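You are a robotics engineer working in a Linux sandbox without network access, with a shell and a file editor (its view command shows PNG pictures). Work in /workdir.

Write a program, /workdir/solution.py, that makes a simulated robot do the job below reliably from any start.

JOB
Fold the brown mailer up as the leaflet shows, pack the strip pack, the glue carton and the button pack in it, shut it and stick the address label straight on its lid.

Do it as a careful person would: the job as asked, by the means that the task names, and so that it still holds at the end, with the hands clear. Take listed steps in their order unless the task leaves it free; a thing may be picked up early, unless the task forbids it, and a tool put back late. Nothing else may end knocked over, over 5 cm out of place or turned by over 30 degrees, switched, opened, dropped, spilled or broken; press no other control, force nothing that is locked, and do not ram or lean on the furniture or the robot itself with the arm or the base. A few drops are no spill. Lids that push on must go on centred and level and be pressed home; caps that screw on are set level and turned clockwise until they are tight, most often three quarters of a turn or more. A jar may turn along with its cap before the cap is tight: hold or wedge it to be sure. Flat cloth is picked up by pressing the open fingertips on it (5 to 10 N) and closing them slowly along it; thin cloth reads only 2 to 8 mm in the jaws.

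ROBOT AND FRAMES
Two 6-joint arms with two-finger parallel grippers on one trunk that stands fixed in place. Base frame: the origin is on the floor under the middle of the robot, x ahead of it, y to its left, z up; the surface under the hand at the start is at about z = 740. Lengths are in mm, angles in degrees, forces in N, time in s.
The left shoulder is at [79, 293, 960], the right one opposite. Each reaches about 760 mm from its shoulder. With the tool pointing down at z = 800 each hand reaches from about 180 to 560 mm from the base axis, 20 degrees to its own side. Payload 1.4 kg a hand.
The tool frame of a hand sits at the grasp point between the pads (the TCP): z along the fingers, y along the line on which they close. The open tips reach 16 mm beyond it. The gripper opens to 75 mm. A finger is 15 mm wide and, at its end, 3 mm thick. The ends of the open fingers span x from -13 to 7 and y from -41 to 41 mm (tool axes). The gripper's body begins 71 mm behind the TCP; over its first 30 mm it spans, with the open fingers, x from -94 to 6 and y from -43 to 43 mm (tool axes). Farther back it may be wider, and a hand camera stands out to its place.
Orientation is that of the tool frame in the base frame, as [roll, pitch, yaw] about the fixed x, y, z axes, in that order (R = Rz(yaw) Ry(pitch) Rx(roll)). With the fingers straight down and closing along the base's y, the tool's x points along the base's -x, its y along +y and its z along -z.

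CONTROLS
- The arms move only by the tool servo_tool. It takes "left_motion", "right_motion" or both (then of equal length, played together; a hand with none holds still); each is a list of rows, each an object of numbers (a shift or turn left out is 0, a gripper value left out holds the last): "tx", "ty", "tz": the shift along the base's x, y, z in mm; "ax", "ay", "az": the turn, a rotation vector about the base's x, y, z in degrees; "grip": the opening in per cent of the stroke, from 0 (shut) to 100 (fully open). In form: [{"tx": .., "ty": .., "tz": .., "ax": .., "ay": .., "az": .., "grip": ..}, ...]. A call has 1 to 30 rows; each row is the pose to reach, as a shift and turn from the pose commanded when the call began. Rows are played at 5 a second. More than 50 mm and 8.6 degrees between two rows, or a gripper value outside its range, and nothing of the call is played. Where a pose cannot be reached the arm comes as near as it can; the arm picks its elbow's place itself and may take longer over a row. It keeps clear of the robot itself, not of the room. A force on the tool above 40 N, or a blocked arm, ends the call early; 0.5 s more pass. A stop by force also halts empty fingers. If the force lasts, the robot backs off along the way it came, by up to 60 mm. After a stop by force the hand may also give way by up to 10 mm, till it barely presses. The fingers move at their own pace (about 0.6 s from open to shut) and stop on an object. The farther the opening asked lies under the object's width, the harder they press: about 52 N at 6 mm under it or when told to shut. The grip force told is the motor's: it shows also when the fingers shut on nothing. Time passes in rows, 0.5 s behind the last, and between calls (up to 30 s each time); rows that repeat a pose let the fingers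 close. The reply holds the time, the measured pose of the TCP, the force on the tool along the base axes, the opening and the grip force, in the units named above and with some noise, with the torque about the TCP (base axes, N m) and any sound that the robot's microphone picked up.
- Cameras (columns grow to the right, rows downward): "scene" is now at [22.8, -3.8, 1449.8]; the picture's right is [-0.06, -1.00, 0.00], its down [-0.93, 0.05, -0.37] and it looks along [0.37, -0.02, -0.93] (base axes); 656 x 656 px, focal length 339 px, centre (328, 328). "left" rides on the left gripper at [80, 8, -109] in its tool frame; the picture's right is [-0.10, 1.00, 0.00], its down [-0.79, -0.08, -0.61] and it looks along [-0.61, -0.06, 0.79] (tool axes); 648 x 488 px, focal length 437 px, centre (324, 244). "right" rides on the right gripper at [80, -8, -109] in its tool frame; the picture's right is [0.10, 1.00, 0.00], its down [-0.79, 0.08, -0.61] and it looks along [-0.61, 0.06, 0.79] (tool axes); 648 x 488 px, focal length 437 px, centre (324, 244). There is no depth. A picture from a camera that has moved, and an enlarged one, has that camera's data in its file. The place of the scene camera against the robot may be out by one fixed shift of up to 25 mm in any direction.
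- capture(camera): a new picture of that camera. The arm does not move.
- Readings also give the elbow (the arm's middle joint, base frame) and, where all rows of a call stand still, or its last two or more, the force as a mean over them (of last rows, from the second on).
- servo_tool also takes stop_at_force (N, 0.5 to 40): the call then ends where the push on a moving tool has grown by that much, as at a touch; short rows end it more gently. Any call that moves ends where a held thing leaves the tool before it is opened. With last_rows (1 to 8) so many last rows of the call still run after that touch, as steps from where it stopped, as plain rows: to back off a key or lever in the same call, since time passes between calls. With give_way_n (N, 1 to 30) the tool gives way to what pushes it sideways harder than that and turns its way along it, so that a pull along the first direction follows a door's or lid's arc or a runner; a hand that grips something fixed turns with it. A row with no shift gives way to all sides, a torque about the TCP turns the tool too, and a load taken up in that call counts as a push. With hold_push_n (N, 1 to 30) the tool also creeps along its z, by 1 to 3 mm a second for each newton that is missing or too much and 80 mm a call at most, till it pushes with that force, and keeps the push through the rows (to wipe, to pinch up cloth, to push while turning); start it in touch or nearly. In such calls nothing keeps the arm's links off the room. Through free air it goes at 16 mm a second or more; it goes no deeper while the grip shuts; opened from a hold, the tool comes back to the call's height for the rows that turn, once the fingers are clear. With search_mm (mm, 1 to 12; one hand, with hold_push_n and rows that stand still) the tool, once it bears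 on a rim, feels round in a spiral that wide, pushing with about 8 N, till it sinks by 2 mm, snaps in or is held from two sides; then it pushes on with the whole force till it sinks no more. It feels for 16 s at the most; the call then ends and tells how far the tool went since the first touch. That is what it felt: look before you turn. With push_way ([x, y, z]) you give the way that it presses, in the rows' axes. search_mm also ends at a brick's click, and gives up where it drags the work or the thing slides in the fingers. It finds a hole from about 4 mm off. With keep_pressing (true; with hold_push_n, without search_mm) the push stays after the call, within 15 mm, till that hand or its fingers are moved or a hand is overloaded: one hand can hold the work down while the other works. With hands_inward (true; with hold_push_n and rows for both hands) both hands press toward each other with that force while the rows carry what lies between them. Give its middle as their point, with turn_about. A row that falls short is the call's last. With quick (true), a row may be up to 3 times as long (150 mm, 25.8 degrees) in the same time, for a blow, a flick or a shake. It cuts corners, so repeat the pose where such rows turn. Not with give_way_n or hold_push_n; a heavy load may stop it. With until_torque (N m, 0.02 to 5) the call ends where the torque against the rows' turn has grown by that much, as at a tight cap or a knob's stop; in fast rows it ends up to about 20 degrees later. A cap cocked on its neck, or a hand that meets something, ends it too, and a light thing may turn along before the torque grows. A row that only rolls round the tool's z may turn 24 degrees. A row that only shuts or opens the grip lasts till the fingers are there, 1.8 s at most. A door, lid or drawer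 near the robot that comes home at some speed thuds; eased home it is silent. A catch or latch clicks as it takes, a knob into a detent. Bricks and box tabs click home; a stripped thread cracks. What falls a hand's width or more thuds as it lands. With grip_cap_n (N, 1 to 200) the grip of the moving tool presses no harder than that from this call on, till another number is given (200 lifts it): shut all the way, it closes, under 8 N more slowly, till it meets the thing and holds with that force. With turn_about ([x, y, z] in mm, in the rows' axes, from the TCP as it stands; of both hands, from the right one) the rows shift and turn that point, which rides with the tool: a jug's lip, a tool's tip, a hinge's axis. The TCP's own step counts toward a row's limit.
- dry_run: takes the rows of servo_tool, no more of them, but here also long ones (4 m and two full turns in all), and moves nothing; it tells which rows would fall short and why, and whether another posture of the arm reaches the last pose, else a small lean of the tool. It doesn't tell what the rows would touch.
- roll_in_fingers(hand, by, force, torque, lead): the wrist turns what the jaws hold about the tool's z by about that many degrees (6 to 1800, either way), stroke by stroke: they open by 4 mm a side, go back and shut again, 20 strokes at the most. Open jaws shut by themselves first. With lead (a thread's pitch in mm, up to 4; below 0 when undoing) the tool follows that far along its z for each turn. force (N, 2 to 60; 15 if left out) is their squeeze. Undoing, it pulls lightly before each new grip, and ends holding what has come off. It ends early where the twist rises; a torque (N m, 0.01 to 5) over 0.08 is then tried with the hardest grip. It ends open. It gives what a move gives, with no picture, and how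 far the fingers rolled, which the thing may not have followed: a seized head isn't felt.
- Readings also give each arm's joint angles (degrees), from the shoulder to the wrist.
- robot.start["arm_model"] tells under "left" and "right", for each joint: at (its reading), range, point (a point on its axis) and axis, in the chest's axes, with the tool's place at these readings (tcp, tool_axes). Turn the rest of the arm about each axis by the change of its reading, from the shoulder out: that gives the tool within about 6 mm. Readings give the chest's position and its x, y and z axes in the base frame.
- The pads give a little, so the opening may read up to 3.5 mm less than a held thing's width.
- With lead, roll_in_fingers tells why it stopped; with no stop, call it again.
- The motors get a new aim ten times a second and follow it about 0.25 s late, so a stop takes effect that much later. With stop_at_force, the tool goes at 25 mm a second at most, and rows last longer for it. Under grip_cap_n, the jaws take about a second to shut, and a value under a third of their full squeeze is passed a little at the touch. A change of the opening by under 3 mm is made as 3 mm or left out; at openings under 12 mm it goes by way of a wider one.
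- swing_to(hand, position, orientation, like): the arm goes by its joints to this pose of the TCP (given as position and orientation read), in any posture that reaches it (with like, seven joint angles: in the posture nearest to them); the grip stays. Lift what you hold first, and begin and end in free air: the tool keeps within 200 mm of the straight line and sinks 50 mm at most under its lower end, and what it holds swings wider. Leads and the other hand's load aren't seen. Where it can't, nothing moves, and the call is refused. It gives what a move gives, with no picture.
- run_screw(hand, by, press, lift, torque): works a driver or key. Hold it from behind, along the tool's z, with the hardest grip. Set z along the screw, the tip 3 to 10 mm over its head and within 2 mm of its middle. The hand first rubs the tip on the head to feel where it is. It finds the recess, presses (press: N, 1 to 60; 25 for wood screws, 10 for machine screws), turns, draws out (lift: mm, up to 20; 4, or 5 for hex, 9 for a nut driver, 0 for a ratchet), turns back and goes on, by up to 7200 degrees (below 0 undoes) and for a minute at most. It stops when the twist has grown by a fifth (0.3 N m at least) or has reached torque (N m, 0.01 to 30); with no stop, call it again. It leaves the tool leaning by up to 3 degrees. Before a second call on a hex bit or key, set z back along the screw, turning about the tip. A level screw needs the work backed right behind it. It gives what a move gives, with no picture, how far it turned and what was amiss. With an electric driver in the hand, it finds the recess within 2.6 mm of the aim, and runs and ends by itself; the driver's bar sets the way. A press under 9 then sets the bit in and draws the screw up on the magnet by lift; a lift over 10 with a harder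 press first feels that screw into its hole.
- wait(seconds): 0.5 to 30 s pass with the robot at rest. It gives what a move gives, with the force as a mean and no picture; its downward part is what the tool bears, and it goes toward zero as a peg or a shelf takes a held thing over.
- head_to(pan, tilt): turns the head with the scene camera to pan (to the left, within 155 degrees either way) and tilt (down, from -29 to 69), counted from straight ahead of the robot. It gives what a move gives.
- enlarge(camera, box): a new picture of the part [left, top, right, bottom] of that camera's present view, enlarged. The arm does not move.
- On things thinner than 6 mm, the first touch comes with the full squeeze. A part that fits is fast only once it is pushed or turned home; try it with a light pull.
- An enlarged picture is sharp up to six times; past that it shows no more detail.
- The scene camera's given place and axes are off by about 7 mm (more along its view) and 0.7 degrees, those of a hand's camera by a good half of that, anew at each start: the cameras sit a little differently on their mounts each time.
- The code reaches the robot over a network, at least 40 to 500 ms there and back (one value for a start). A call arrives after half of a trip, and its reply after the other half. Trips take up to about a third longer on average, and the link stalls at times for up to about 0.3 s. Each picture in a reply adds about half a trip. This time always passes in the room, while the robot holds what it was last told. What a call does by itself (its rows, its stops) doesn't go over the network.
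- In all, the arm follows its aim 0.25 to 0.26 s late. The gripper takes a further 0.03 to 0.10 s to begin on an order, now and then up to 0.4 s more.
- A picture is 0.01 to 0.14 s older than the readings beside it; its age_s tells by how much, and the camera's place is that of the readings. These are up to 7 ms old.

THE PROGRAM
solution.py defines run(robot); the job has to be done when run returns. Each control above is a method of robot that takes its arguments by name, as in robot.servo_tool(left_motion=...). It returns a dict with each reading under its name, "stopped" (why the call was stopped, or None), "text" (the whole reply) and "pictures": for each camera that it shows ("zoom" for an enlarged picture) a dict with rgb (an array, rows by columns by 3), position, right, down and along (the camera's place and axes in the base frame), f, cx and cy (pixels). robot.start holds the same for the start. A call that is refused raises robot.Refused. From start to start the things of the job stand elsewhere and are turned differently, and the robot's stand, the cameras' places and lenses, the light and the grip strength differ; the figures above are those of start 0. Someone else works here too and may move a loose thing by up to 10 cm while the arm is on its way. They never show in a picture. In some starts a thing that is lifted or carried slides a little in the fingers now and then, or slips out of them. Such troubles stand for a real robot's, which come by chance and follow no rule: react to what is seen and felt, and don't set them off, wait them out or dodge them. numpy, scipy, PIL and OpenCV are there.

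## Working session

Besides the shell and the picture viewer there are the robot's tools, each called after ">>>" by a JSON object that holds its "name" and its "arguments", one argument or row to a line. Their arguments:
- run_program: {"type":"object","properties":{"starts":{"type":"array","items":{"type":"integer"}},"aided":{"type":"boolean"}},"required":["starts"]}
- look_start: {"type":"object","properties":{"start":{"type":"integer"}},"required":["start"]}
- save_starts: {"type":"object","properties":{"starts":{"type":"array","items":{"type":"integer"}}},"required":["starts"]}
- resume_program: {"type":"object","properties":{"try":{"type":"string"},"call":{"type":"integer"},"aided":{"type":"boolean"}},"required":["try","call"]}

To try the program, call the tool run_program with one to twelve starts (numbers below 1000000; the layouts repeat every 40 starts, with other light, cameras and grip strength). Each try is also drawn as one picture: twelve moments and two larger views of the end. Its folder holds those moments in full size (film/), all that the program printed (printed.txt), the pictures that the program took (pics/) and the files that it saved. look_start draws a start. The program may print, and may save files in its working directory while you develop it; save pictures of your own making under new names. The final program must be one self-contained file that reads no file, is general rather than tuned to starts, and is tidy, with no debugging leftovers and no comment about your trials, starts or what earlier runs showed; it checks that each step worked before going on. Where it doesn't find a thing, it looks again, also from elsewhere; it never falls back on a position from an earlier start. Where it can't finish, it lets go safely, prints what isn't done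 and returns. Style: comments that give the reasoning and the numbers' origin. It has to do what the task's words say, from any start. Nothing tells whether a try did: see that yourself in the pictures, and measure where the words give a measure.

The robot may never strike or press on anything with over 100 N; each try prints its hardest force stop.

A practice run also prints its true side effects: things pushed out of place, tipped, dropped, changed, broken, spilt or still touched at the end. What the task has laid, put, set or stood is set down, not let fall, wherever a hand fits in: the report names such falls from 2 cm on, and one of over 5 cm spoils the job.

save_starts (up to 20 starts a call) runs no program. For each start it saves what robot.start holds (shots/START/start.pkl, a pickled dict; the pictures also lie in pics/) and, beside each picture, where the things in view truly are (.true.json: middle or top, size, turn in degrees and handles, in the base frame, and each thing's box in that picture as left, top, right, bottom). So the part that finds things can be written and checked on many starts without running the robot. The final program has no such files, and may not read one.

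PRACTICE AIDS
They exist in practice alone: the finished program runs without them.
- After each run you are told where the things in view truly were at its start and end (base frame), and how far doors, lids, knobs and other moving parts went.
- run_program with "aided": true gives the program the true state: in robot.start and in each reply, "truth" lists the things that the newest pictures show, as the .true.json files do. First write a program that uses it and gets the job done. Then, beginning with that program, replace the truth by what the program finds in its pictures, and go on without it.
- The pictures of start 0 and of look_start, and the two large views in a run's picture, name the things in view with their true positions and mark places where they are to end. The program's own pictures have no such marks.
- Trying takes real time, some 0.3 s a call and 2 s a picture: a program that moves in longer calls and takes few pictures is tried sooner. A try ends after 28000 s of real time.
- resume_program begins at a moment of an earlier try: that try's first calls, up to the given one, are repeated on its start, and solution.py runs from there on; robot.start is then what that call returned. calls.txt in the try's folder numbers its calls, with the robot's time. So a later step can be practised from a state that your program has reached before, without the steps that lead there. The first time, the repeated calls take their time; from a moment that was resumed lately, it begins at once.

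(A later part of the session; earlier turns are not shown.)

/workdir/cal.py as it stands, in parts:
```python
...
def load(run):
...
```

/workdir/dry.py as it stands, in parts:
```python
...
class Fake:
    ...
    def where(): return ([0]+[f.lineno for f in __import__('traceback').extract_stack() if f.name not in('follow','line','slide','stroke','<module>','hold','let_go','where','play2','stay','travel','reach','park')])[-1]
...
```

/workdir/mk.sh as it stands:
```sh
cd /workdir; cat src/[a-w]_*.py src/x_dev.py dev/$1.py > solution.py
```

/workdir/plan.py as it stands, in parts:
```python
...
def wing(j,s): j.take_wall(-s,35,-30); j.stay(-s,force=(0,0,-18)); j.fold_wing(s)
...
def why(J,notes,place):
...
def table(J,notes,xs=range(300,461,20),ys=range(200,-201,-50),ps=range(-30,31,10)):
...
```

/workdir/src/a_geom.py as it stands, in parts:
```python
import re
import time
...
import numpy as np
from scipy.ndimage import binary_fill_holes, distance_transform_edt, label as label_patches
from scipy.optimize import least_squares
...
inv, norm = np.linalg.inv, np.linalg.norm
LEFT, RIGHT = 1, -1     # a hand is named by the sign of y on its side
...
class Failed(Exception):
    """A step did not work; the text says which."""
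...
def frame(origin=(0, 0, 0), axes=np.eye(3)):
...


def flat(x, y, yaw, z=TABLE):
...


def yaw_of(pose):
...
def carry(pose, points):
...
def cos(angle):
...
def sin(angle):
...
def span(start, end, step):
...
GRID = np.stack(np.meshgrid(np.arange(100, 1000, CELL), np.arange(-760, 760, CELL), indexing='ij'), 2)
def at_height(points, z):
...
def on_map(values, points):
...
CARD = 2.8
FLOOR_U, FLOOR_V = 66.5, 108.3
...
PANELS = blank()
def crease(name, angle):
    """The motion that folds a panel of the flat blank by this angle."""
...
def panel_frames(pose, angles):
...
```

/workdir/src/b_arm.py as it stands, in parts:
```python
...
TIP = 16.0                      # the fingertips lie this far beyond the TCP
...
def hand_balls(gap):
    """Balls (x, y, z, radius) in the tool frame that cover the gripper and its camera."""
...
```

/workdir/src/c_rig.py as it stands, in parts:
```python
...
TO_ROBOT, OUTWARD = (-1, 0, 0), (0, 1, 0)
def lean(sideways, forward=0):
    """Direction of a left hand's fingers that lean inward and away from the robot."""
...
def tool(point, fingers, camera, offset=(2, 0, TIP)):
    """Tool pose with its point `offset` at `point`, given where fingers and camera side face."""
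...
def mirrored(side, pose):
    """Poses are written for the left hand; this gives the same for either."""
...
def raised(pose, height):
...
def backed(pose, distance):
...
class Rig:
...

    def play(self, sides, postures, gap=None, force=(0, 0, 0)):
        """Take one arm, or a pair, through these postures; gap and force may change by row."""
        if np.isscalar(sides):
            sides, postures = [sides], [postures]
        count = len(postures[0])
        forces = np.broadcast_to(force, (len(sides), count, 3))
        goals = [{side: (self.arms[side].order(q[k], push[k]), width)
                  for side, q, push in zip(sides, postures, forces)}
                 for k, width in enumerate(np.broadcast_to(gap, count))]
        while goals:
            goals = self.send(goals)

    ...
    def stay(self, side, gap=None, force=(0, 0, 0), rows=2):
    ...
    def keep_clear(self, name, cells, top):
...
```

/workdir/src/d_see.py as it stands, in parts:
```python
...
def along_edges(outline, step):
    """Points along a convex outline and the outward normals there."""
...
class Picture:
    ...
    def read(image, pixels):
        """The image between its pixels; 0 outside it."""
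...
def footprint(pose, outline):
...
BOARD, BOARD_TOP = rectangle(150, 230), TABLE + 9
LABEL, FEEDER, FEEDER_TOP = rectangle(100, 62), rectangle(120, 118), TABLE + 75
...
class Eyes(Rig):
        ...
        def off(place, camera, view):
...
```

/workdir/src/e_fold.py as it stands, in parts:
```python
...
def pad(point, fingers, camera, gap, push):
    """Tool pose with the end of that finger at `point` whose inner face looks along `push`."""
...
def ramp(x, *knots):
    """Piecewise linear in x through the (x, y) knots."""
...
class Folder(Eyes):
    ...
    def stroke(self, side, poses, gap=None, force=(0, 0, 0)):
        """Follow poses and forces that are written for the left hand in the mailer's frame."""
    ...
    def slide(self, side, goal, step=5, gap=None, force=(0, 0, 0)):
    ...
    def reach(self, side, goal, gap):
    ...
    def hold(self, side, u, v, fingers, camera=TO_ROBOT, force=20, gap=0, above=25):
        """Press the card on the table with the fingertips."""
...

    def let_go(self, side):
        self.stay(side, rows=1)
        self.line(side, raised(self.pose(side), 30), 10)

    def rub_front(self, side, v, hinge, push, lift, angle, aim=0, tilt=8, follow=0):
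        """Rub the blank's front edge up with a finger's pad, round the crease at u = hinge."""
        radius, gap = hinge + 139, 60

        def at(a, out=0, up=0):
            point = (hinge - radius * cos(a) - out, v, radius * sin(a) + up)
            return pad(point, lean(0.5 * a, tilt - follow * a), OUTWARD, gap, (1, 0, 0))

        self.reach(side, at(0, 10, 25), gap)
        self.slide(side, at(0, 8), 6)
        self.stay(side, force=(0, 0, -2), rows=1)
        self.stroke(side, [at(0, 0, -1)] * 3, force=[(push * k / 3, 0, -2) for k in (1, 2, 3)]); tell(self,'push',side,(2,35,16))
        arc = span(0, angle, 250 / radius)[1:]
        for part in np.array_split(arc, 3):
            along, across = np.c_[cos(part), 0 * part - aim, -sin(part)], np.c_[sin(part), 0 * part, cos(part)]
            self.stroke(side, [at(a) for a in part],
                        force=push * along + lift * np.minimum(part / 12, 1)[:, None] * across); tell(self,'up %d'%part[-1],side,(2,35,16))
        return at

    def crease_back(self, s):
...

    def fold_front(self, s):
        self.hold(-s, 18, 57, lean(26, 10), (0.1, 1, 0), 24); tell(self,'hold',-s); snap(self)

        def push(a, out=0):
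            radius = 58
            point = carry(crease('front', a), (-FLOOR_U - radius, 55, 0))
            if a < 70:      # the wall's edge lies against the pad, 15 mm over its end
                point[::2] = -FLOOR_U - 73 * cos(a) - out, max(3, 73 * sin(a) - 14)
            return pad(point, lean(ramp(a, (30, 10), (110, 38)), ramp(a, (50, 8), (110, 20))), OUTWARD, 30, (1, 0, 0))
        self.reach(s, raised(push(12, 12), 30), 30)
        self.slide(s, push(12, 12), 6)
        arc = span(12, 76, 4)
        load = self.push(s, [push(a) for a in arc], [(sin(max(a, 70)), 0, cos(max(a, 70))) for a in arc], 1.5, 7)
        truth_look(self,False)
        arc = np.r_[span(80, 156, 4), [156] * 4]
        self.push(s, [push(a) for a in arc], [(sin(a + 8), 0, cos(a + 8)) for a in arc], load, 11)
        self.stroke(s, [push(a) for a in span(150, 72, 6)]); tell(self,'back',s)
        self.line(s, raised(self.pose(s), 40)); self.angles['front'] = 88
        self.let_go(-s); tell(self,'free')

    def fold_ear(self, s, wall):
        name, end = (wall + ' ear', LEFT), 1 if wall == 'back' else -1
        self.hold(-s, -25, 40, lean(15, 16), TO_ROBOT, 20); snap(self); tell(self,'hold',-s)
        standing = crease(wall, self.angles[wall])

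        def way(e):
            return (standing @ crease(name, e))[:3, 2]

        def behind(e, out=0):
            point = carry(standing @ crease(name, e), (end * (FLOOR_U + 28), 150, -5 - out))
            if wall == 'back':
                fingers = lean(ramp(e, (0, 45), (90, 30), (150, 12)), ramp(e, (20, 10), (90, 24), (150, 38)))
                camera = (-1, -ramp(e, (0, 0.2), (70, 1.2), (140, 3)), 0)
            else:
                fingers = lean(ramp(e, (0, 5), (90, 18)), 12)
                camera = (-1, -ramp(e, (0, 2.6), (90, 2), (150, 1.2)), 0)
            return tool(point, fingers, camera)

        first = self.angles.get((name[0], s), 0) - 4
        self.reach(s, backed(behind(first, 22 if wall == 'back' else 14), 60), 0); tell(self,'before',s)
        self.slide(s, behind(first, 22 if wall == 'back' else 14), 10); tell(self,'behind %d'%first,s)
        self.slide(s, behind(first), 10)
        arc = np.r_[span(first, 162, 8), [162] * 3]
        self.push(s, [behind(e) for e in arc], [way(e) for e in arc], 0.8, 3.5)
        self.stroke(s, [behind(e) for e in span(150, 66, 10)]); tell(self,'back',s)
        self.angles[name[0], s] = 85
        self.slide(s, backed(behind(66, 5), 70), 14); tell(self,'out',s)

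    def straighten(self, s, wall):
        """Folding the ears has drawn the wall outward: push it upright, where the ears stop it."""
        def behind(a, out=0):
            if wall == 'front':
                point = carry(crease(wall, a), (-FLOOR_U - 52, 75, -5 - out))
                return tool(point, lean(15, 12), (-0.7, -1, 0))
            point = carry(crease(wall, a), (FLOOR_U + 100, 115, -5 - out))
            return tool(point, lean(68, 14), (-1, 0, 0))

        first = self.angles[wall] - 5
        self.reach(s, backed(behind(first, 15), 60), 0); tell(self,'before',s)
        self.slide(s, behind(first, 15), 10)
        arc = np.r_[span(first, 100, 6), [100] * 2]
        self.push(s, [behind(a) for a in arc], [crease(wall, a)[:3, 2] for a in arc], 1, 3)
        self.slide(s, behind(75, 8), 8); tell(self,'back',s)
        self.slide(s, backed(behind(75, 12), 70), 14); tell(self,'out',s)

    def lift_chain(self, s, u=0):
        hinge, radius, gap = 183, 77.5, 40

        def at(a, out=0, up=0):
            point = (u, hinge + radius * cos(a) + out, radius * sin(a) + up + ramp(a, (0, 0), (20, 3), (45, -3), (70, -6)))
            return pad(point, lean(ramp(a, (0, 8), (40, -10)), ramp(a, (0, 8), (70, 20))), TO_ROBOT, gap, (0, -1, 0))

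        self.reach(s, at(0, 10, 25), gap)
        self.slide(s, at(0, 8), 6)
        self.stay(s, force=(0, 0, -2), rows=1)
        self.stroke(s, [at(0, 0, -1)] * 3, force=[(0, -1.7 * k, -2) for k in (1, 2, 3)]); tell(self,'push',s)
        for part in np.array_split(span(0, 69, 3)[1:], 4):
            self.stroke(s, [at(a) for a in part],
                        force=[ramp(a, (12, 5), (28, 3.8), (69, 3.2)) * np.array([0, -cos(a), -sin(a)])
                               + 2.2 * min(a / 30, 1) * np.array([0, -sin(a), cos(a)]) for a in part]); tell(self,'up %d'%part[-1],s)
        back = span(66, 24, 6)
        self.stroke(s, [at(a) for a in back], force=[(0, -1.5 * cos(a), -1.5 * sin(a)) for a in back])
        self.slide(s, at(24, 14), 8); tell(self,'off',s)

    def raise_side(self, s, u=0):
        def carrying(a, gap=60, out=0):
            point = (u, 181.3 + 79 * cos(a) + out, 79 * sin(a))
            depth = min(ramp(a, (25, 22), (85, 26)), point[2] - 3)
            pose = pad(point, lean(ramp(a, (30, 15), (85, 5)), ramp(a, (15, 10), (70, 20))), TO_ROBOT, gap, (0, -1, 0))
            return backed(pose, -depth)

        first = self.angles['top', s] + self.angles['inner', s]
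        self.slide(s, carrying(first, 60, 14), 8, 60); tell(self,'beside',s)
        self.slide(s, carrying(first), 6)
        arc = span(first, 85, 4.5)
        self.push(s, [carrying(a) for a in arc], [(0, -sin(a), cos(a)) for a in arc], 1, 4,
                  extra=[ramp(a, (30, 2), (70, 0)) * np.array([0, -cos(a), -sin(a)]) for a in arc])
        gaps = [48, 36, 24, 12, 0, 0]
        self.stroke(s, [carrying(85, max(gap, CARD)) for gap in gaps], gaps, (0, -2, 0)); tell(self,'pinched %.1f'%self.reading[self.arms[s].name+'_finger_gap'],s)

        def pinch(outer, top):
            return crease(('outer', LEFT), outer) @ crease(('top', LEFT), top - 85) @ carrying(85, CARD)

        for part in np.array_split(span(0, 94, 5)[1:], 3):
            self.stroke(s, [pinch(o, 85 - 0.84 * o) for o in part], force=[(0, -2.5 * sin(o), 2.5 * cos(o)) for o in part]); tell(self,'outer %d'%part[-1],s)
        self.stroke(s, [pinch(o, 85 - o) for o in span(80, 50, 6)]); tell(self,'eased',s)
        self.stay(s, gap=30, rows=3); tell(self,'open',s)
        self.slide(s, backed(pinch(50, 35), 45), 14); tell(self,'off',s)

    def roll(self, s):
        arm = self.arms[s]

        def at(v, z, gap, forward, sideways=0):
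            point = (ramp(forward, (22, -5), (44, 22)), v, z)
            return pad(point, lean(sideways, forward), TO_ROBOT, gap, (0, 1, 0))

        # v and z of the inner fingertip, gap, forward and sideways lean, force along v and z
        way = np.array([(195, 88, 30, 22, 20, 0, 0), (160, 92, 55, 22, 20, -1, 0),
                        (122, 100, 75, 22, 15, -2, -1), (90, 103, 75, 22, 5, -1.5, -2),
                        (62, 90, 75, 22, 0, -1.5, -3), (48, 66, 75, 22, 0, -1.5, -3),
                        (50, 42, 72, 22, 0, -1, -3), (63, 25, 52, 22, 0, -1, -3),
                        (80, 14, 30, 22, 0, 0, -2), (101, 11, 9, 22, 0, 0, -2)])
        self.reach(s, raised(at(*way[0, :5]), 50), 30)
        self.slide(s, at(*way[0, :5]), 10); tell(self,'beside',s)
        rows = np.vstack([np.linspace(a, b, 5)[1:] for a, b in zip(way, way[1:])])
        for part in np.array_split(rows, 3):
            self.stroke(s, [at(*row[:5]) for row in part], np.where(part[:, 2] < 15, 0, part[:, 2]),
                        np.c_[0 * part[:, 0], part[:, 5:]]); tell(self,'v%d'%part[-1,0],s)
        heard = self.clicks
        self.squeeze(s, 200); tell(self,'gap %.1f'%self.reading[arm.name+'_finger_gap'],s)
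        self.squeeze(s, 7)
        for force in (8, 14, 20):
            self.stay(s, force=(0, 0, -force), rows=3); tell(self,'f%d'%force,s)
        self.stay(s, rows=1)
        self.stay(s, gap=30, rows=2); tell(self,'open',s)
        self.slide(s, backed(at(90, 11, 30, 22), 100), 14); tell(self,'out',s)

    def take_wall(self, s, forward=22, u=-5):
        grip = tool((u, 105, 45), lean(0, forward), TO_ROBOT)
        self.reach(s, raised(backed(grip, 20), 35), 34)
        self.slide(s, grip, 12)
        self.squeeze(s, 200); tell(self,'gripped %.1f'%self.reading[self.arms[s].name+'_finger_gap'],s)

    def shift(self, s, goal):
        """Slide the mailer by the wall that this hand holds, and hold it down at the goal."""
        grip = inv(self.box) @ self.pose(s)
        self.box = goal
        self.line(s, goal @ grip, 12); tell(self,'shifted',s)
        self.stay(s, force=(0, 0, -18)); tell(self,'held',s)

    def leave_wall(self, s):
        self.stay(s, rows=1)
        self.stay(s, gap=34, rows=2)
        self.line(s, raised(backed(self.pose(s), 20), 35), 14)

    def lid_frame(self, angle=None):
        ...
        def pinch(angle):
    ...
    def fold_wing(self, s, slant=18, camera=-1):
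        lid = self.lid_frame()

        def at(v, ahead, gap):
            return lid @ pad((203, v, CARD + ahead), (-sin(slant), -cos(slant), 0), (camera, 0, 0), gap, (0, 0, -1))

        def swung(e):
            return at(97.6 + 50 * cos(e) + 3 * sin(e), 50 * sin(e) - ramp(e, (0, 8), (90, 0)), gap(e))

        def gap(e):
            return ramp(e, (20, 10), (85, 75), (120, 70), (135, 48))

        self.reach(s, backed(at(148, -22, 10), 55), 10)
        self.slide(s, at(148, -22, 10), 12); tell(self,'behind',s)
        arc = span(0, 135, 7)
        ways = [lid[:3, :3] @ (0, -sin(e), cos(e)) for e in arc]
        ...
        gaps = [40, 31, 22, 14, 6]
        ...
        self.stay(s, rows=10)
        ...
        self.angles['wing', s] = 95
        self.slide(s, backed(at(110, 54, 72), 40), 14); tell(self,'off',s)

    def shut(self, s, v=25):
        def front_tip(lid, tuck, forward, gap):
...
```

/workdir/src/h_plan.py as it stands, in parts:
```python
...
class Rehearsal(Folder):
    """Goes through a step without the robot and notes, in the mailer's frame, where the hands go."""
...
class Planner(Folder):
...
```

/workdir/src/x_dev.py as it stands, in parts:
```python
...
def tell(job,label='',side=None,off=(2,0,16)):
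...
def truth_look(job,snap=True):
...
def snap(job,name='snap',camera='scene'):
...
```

View /workdir/v/m.png

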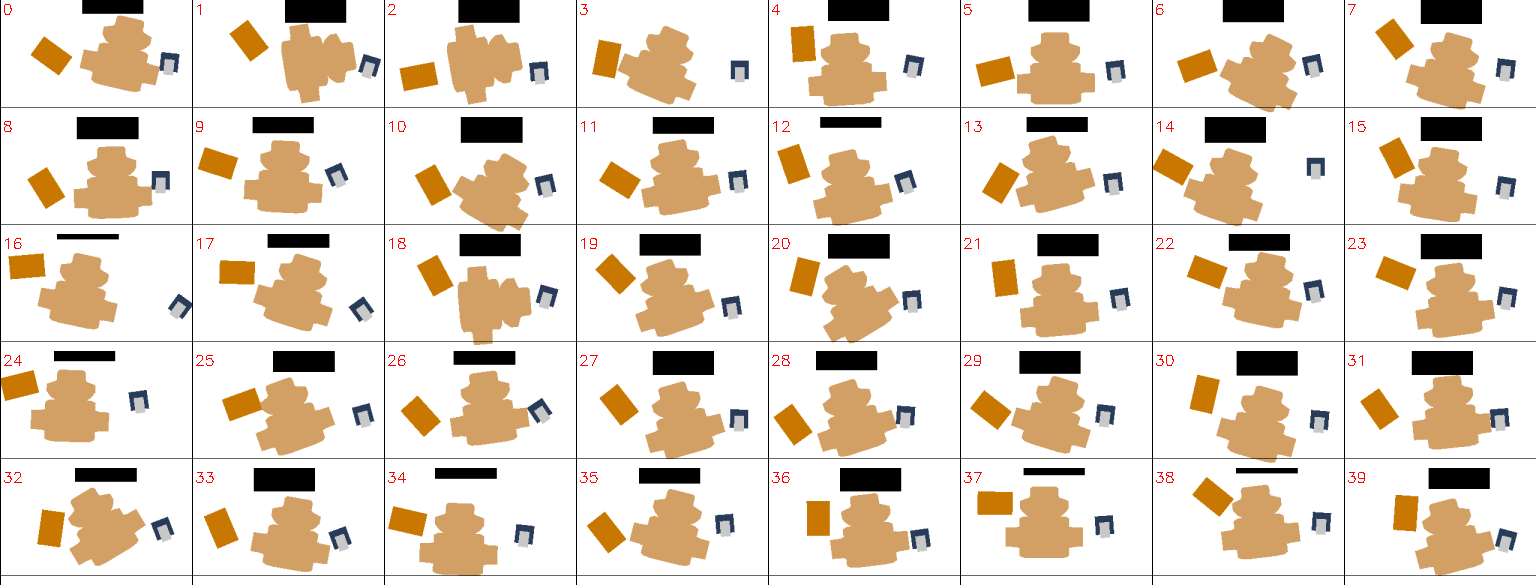

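```bash
cd /workdir; python3 - <<'E'
exec(open('/workdir/dry.py').read())
W=pickle.load(open('worlds.pkl','rb'))
W[14]['label']=flat(408,-237,-8,815); W[16]['label']=flat(460,-271,13,815); W[3]['label']=flat(420,-290,0,815); W[17]['label']=flat(430,-390,0,815); W[3]['foot']=740; W[3]['ly']=(-70,340)
for k in (12,34): W[k]['foot']=725
pickle.dump(W,open('worlds.pkl','wb'))
E
cat > t6.py <<'E'
__name__='x'; exec(open('/workdir/plan.py').read())
J=Planner(Fake()); J.angles={}
def notes(poses,s=1,gap=30): return [(s,{s:(mirrored(s,p),gap,np.zeros(3))},{'back':100}) for p in poses]
def fork(a,t,cam,slope,out=0,drop=0,gap=60,tip=0):
    fingers = (sin(t) * cos(slope), -cos(t) * cos(slope), -sin(slope))
    return crease('front', -tip) @ crease('back', a) @ backed(pad((205, 112, -drop), fingers, (cam,0,0), gap, (0, 0, 1)), out)
from_mailer=lambda c,r,a:np.full(len(c),99.)
for cam,t in((-1,-45),(-1,-65),(1,-30),(1,-50)):
  for sl in (-15,-30):
    P=[fork(a,t,cam,s,gap=3) for a,s in ((88,0),(120,0),(152,sl))]+[fork(88,t,cam,0,70,13,30)]
    h=hand_balls(3); print('END cam',cam,'t',t,sl,'low',int((carry(P[2],h[:,:3])[:,2]-h[:,3]).min())); table(J,notes(P),xs=range(360,401,40))
E
python3 t6.py | cut -c1-130 | grep -v -- '-30       -20'
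```

```text
END cam -1 t -45 -15 low 63
400          |         |     021 |    00111|         |         |         
360          |         |    .1111|         |         |         |         
END cam -1 t -45 -30 low 64
400          |         |      .1 |    .4899|   133333|   000000|   ......
360          |         |      256|    11111|         |         |         
END cam -1 t -65 -15 low 63
400          |         |       0.|         |         |         |         
360          |        .|         |         |         |         |         
END cam -1 t -65 -30 low 64
400          |         |       0.|    .32 2|   111111|  .......|         
360          |         |      . 1|    .... |         |         |         
END cam 1 t -30 -15 low 37
400          |        1|         |   395   | .332    |..       |         
360          |        3|    186. |  .111   |         |         |         
END cam 1 t -30 -30 low 62
400          |        1|         |   395   | .662    |1221     |...      
360          |        3|    186. |  .444   | ....    |         |         
END cam 1 t -50 -15 low 63
400          |        .|    .35  |  1554.  |.00.0    |         |         
360          |         |   12221.|         |         |         |         
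END cam 1 t -50 -30 low 64
400          |        .|    .35  |  1674.  |.3331    |....     |         
360          |         |   15551.| ......  |         |         |         
```

```bash
cd /workdir
cp src/e_fold.py v/e_fold_old.py; python3 - <<'E'
p='/workdir/src/e_fold.py'; s=open(p).read()
a=s.index('    def rub_front('); b=s.index('    def fold_front(')
s=s[:a]+'''    def crease_back(self, s, tilt=8, held=35):
        """No finger gets under the flat lid. So the back wall is held down and the blank's front
        edge is rubbed up with a pad: the crease keeps some 15 degrees, and the lid stands off."""
        radius, gap = FLOOR_U + 139, 60

        def at(a, out=0, up=0):
            point = (FLOOR_U - radius * cos(a) - out, 55, radius * sin(a) + up)
            return pad(point, lean(0.5 * a, tilt - 0.6 * a), OUTWARD, gap, (1, 0, 0))

        self.hold(-s, 108, held, lean(30, 10), (-0.3, 1, 0), 25); tell(self,'hold',-s)
        self.reach(s, at(0, 10, 25), gap)
        self.slide(s, at(0, 8), 6)
        self.stay(s, force=(0, 0, -2), rows=1)
        self.stroke(s, [at(0, 0, -1)] * 3, force=[(push, 0, -2) for push in (3, 6, 9)]); tell(self,'push',s)
        arc = span(0, 48, 1.2)[1:]
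        self.stroke(s, [at(a) for a in arc], force=[
            9 * np.array([cos(a), -0.2, -sin(a)]) + min(a / 8, 1.5) * np.array([sin(a), 0, cos(a)]) for a in arc]); tell(self,'up',s)
        arc = span(48, 20, 3)
        self.stroke(s, [at(a) for a in arc], force=[(3 * cos(a), 0, -3 * sin(a)) for a in arc])
        self.slide(s, at(20, 15), 8); tell(self,'off')
        self.slide(s, raised(at(20, 15), 30), 10)
        self.let_go(-s)
        self.angles['back'] = 15

    def fork(self, back, twist, front=0, drop=0, gap=60):
        """The open hand with one finger under the wing; it rolls with the lid."""
        slope = ramp(back + front, (13, 25), (50, 15), (90, 5), (120, 0), (140, -15))
        t = ramp(back + front, (20, twist[0]), (90, twist[1]))
        fingers = (sin(t) * cos(slope), -cos(t) * cos(slope), -sin(slope))
        return (crease('front', -front) @ crease('back', back) @ crease('lid', self.angles.get('lid', 0))
                @ pad((205, 112, -drop), fingers, TO_ROBOT, gap, (0, 0, 1)))

    def fork_way(self, twist):
        """Poses beside the wing, level with the gap under it, and in that gap."""
        back = self.angles['back']
        under = self.fork(back, twist, drop=min(138 * sin(back) - 4, 25))
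        beside = frame(-70 * under[:3, 2] * (1, 1, 0)) @ under
        return raised(beside, 40), beside, under

    def fork_in(self, s, twist):
        above, beside, under = self.fork_way(twist)
        self.reach(s, above, 60)
        self.slide(s, beside, 10)
        self.slide(s, under, 8); tell(self,'under',s)

    def crease_front(self, s, twist, held=0):
        """The same for the front wall: it is held down while the blank is lifted by a wing."""
        back = self.angles['back']
        self.hold(-s, -84, held, lean(10, 8), (-0.3, 1, 0), 27, above=60); tell(self,'hold',-s)
        self.fork_in(s, twist)
        arc = span(0, 52, 2.5)
        # The back crease gives by some 12 degrees under the load.
        self.stroke(s, [self.fork(back + min(a, 12), twist, a) for a in arc], force=[(-sin(a), 0, cos(a)) for a in arc]); tell(self,'tip',s)
        self.stroke(s, [self.fork(back + max(a - 30, 0) / 2, twist, a, max(0, 20 - a)) for a in span(52, 10, 3)]); tell(self,'down',s)
        self.let_go(-s); tell(self,'free',s)
        for pose in self.fork_way(twist)[::-1]:
            self.slide(s, pose, 10)
        self.angles['front'] = 14

    def raise_lid(self, s, twist, held=0, forward=4):
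        """Card springs back by four tenths, so the back wall is laid right over. One hand lifts it
        while the floor is held down, then pinches the wing so that the other hand can come behind
        the lid and press it on."""
        def behind(a, out=0, drop=0):
            point = carry(crease('back', a), (160, 85 + out, -drop))
            return tool(point, lean(ramp(a, (100, 55), (150, 25)), forward), TO_ROBOT, (7, 0, TIP))

        self.hold(-s, -35, held, lean(10, 15), (-0.3, 1, 0), 27, above=60); tell(self,'hold',-s)
        self.fork_in(s, twist)
        arc = span(self.angles['back'], 98, 4)
        self.stroke(s, [self.fork(a, twist) for a in arc], force=[(-1.5 * sin(a), 0, 1.5 * cos(a)) for a in arc]); tell(self,'up',s)
        gaps = [48, 36, 24, 12, 0, 0]
        self.stroke(s, [self.fork(98, twist, gap=max(gap, CARD)) for gap in gaps], gaps); tell(self,'pinched %.1f'%self.gap(s),s)
        self.angles['back'] = 98
        self.let_go(-s)
        self.expect(self.gap(s) > 1, 'the wing is not between the fingers')
        self.reach(-s, behind(140, 110, 30), 0)
        self.stroke(s, [self.fork(a, twist, gap=CARD) for a in span(98, 140, 3)], force=(0, 0, -3)); tell(self,'up',s)
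        self.angles['back'] = 135
        self.slide(-s, behind(140, 0, 30), 12)
        self.slide(-s, behind(140), 6, force=(0, 0, -3)); tell(self,'taken',-s)
        self.stay(s, gap=30, rows=3)
        self.slide(s, backed(self.fork(140, twist, drop=13, gap=30), 75), 12); tell(self,'out',s)
        self.stroke(-s, [behind(a) for a in span(140, 176, 4)], force=(0, 0, -3))
        self.stay(-s, force=(0, 0, -8), rows=10); tell(self,'flat',-s)
        self.stroke(-s, [behind(a) for a in span(172, 78, 5)])
        self.angles['back'] = 85
        self.slide(-s, behind(78, 85), 15); tell(self,'out')

'''+s[b:]
s=s.replace("""    def fold_front(self, s):
        self.hold(-s, 18, 57, lean(26, 10), (0.1, 1, 0), 24); tell(self,'hold',-s); snap(self)
""","""    def fold_front(self, s):
        self.hold(-s, 18, 57, lean(26, 10), (0.1, 1, 0), 24); tell(self,'hold',-s)
""").replace("        truth_look(self,False)\n","        self.look('front')\n")
s=s.replace("""        self.hold(-s, -25, 40, lean(15, 16), TO_ROBOT, 20); snap(self); tell(self,'hold',-s)
""","""        self.hold_floor(-s)
""")
s=s.replace("""        self.slide(s, backed(behind(66, 5), 70), 14); tell(self,'out',s)
""","""        self.slide(s, backed(behind(66, 5), 70), 14); tell(self,'out',s)
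        self.let_go(-s)
""")
s=s.replace("""        first = self.angles[wall] - 5
""","""        first = self.angles[wall] - 5
        self.hold_floor(-s)
""").replace("""        self.slide(s, backed(behind(75, 12), 70), 14); tell(self,'out',s)
""","""        self.slide(s, backed(behind(75, 12), 70), 14); tell(self,'out',s)
        self.angles[wall] = 85
        self.let_go(-s)
""")
s=s.replace("""    def let_go(self, side):""","""    def hold_floor(self, side):
        self.hold(side, -25, 40, lean(15, 16), TO_ROBOT, 20, above=70); tell(self,'hold',side)

    def let_go(self, side, height=70):""").replace("raised(self.pose(side), 30), 10)","raised(self.pose(side), height), 14)")
s=s.replace("self.reading[self.arms[s].name+'_finger_gap']","self.gap(s)").replace("self.reading[arm.name+'_finger_gap']","self.gap(s)").replace("""        arm = self.arms[s]

        def at(v, z""","""        def at(v, z""")
s=s.replace("""        self.slide(s, at(24, 14), 8); tell(self,'off',s)
""","""        self.slide(s, at(24, 14), 8); tell(self,'off',s)
        self.angles['top', s] = 25
""").replace("self.angles['top', s] + self.angles['inner', s]","self.angles['top', s] + self.angles.get(('inner', s), 0)")
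s=s.replace("""        self.slide(s, backed(pinch(50, 35), 45), 14); tell(self,'off',s)
""","""        self.slide(s, backed(pinch(50, 35), 45), 14); tell(self,'off',s)
        self.angles.update({('outer', s): 48, ('top', s): 40})
""")
s=s.replace("""        self.slide(s, backed(at(90, 11, 30, 22), 100), 14); tell(self,'out',s)
""","""        self.slide(s, backed(at(90, 11, 30, 22), 100), 14); tell(self,'out',s)
        self.angles.update({('outer', s): 90, ('top', s): 81, ('inner', s): 99})
""")
s=s.replace("""    def take_wall(""","""    def fold_side(self, s, u):
        if self.rolled(-s):
            self.take_wall(-s)
            self.stay(-s, force=(0, 0, -18))
        else:
            self.hold_floor(-s)
        self.lift_chain(s, u)
        self.look(('top', s), ('inner', s))
        self.raise_side(s)
        self.look(('outer', s), ('top', s), ('inner', s))
        self.roll(s)
        if self.rolled(-s):
            self.leave_wall(-s)
        else:
            self.let_go(-s)

    def rolled(self, s):
        return self.angles.get(('inner', s), 0) > 85 and self.angles.get(('outer', s), 0) > 80

    def take_wall(""")
a=s.index('    def shift('); b=s.index('    def leave_wall')
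s=s[:a]+s[b:]
s=s.replace("""        lid = self.lid_frame()

        def at(v, ahead""","""        lid = self.lid_frame()
        self.take_wall(-s, 35, -30)
        self.stay(-s, force=(0, 0, -18))

        def at(v, ahead""").replace("""        self.slide(s, backed(at(110, 54, 72), 40), 14); tell(self,'off',s)
""","""        self.slide(s, backed(at(110, 54, 72), 40), 14); tell(self,'off',s)
        self.leave_wall(-s)
""")
open(p,'w').write(s)
p='/workdir/src/c_rig.py'; s=open(p).read()
s=s.replace('''    def play(self,''','''    def gap(self, side):
        return self.reading[self.arms[side].name + '_finger_gap']

    def expect(self, condition, trouble):
        if not condition:
            raise Failed(trouble)

    def play(self,''')
open(p,'w').write(s)
E
cat >> src/h_plan.py <<'E'

    def clearance(self, places):
        """Of the mailer in these places from the things round it."""
        points = np.vstack([carry(pose, at_height(along_edges(PANELS[name][3], 20)[0], 0))
                            for name, pose in panel_frames(np.eye(4), self.angles).items()])
        points = points @ places[:, :3, :3].transpose(0, 2, 1) + places[:, None, :3, 3]
        return np.min([np.hypot(on_map(distances, points), np.maximum(points[..., 2] - top, 0)).min(1)
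                       for distances, top in self.obstacles.values()], 0)

    def within_reach(self):
        """A grid of places round the mailer's, their clearance, and in how many steps over the grid
        the mailer can be slid there without touching anything."""
        x, y = self.box[:2, 3]
        turns = np.arange(-130, 131, 4) - 2
        turns = turns[(np.abs(yaw_of(self.box) + turns) < 36) | (turns * (yaw_of(self.box) + turns) <= 0)]
        xs, ys = (np.arange(-n, n + 1) * step for n, step in ((15, 10), (22, 15)))
        xs, ys = xs[np.abs(x + xs - 385) < 105], ys[np.abs(y + ys) < 270]
        xs, ys = np.union1d(xs, 0), np.union1d(ys, 0)
        places = np.array([[[flat(0, 0, yaw_of(self.box) + a)]] for a in turns]) + np.array(
            [[frame((x + dx, y + dy, 0)) - np.eye(4) for dy in ys] for dx in xs])
        clear = np.array([self.clearance(layer.reshape(-1, 4, 4)) for layer in places]).reshape(places.shape[:3])
        reached = (turns == 0)[:, None, None] & (xs == 0)[:, None] & (ys == 0)
        free = clear >= min(10, clear[reached][0])
        steps = np.where(reached, 0, np.inf)
        for count in range(1, 60):
            reached = binary_dilation(reached, np.ones((3, 3, 3))) & free
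            steps[reached & np.isinf(steps)] = count
        return places, clear, steps

    def choose(self, ways):
        """The way of doing a step and the mailer's place for it: (way, places to pass through)."""
        rehearsals = [Rehearsal(self, way).notes for way in ways]
        here = [self.spare(notes, self.box[None], -np.inf)[0] for notes in rehearsals]
        best = (max(here) + 8, ways[np.argmax(here)], None); self.why=(int(max(here)),)
        if max(here) < 3:
            places, clear, steps = self.within_reach()
            sparse = np.zeros(steps.shape, bool)
            sparse[::2, ::2, ::2] = True
            cells = np.argwhere(sparse & np.isfinite(steps) & (np.abs(places[..., 1, 0]) < sin(34)))
            index = tuple(cells.T)
            # Short ways are better, and so is the middle, where most steps can be done.
            cost = (0.2 * steps[index] + norm(places[index][:, :2, 3] - (400, 0), axis=1) / 40
                    + 10 * np.abs(places[index][:, 1, 0]) + np.maximum(0, 20 - clear[index]) / 2)
            for way, notes in zip(ways, rehearsals):
                spare = self.spare(notes, places[index], max(best[0], -10))
                score = np.minimum(spare, 15 + spare / 4) - cost + cost.min()
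                if score.max() > best[0]:
                    best = (score.max(), way, cells[score.argmax()]); self.why=(int(max(here)),int(spare[score.argmax()]))
        route = []
        cell = best[2]
        while cell is not None and steps[tuple(cell)] > 0:
            route.insert(0, places[tuple(cell)])
            near = np.argwhere(steps == steps[tuple(cell)] - 1)
            near = near[np.abs(near - cell).max(1) == 1]
            cell = near[np.argmax(np.minimum(clear[tuple(near.T)], 30) - norm(near - np.argwhere(steps == 0), axis=1))]
        return best[1], route
E
sed -i 's/import binary_fill_holes,/import binary_dilation, binary_fill_holes,/; s/^import re$/import re\nfrom functools import partial\nfrom itertools import product/' src/a_geom.py
cat > src/k_job.py <<'E'


# ---------------------------------------------------------------- the job

SIDES = (LEFT, RIGHT)


def ways(step, *choices):
    """Every way of calling a step with one value from each of the choices."""
    return [lambda rig, values=values: step(rig, *values) for values in product(*choices)]


TWISTS = [(10, -28), (15, -45)]
PLAN = [('crease_back', Folder.crease_back, SIDES, (8, 14), (35, 60)),
        ('crease_front', Folder.crease_front, SIDES, TWISTS[:1], (0, 25)),
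        ('raise_lid', Folder.raise_lid, SIDES, TWISTS, (0, 20), (4, 14)),
        ('front', Folder.fold_front, SIDES),
        *[('ear', Folder.fold_ear, [s], [wall]) for s in SIDES for wall in ('back', 'front')],
        ('sfront', Folder.straighten, SIDES, ['front']), ('sback', Folder.straighten, SIDES, ['back']),
        *[('side', Folder.fold_side, [s], (-34, 0, 30)) for s in SIDES],
        *[('wing', Folder.fold_wing, [s]) for s in SIDES],
        ('tuck', Folder.fold_tuck, SIDES), ('shut', Folder.shut, SIDES)]
E
cat > pipe.py <<'E'
__name__='x'; exec(open('/workdir/plan.py').read())
W=pickle.load(open('worlds.pkl','rb'))
def world(k,cls=None):
    w=W[k]; J=(cls or Planner)(Fake()); J.box=w['box']; J.board=w['board']; J.label=w['label']
    J.keep_clear('board',footprint(w['board'],BOARD),766); J.keep_clear('feeder',footprint(w['label']@frame((33,0,0)),FEEDER)|footprint(w['label'],LABEL),815)
    J.keep_clear('leaflet',(GRID[...,0]>w['foot'])&(abs(GRID[...,1]-w['ly'][1]+205)<205)|(GRID[...,0]>900),1140); return J
if sys.argv[0]=='pipe.py':
  for k in map(int,sys.argv[2:]):
    J=world(k); out=[]; t=time.time()
    for name,step,*ch in PLAN[slice(*map(int,sys.argv[1].split(':')))] :
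        L=ways(step,*ch); way,route=J.choose(L); v=list(product(*ch))[L.index(way)]
        if route: J.box=route[-1]
        out.append('%s%s %s%s'%(name[:7],'LR'[v[0]<0],J.why[-1],'@%d,%d,%d'%(*J.box[:2,3],yaw_of(J.box)) if route else ''))
        R=Rehearsal(J,way)
        if J.why[-1]<0: out[-1]+=str({k:v for k,v in why(J,R.notes,J.box).items() if v<0})
        J.angles=R.angles
    print(k,'%.0fs'%(time.time()-t),' | '.join(out),flush=True)
E
sh mk.sh f1; (timeout 550 python3 pipe.py 0:99 36 1 10 > v/a.txt &  timeout 550 python3 pipe.py 0:99 14 2 26 > v/b.txt; wait); cat v/a.txt v/b.txt
```

```text
36 87s crease_R 25 | crease_R 30@365,44,7 | raise_lR 15 | frontL 3 | earL 5 | earL 12 | earR 23 | earR 23 | sfrontR 23 | sbackR 23 | sideL 10 | sideR 3 | wingL 44@405,-16,23 | wingR 35@445,74,0 | tuckR 91@475,14,-33 | shutR 47@385,-106,-1
1 80s crease_L 23@365,-28,-1 | crease_R 31 | raise_lR 11 | frontR 2 | earL 10 | earL 21 | earR 29 | earR 26 | sfrontR 27 | sbackR 35 | sideL 21 | sideR 19 | wingL 47@405,-28,23 | wingR 35@445,62,0 | tuckR 90@475,2,-33 | shutR 48@385,-118,-1
10 71s crease_L 12@344,-46,-17 | crease_L 29@364,-46,-1 | raise_lL 11 | frontR 2 | earL 20 | earL 20 | earR 29@484,-16,-1 | earR 26 | sfrontR 40 | sbackL 14 | sideL 17 | sideR 22@414,14,-1 | wingL 35@444,-16,6 | wingR 32@434,44,-1 | tuckR 18 | shutL 41@384,74,-1
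14 148s crease_L 12@345,83,-19 | crease_R 22@365,143,5 | raise_lR -9@345,143,-3{'plate': -3, 'feeder': -9, 'commanded plate': -5} | frontL 3@385,113,-3 | earL 30 | earL 33 | earR 30@405,143,5 | earR 23 | sfrontR 37 | sbackR 37 | sideL 24 | sideR 11 | wingL 36@425,23,13 | wingR 51@465,218,-2 | tuckR 84@455,68,-27 | shutL 45@385,98,-3
2 87s crease_L 32@378,10,0 | crease_L 33 | raise_lR 14 | frontL 3 | earL 22 | earL 22 | earR 17 | earR 28 | sfrontR 36 | sbackR 38 | sideL 22 | sideR 26@388,70,0 | wingL 46@408,-20,24 | wingR 48@468,130,-8 | tuckR 88@478,10,-31 | shutR 47@388,-110,-3
26 59s crease_R 36 | crease_L 39 | raise_lL 9 | frontR 3 | earL 13 | earL 6 | earR 32@382,33,15 | earR 24 | sfrontR 32 | sbackL 13 | sideL 12 | sideR 11 | wingL 22 | wingR 51@402,3,-31 | tuckR 57 | shutR 46@382,-87,-3
```

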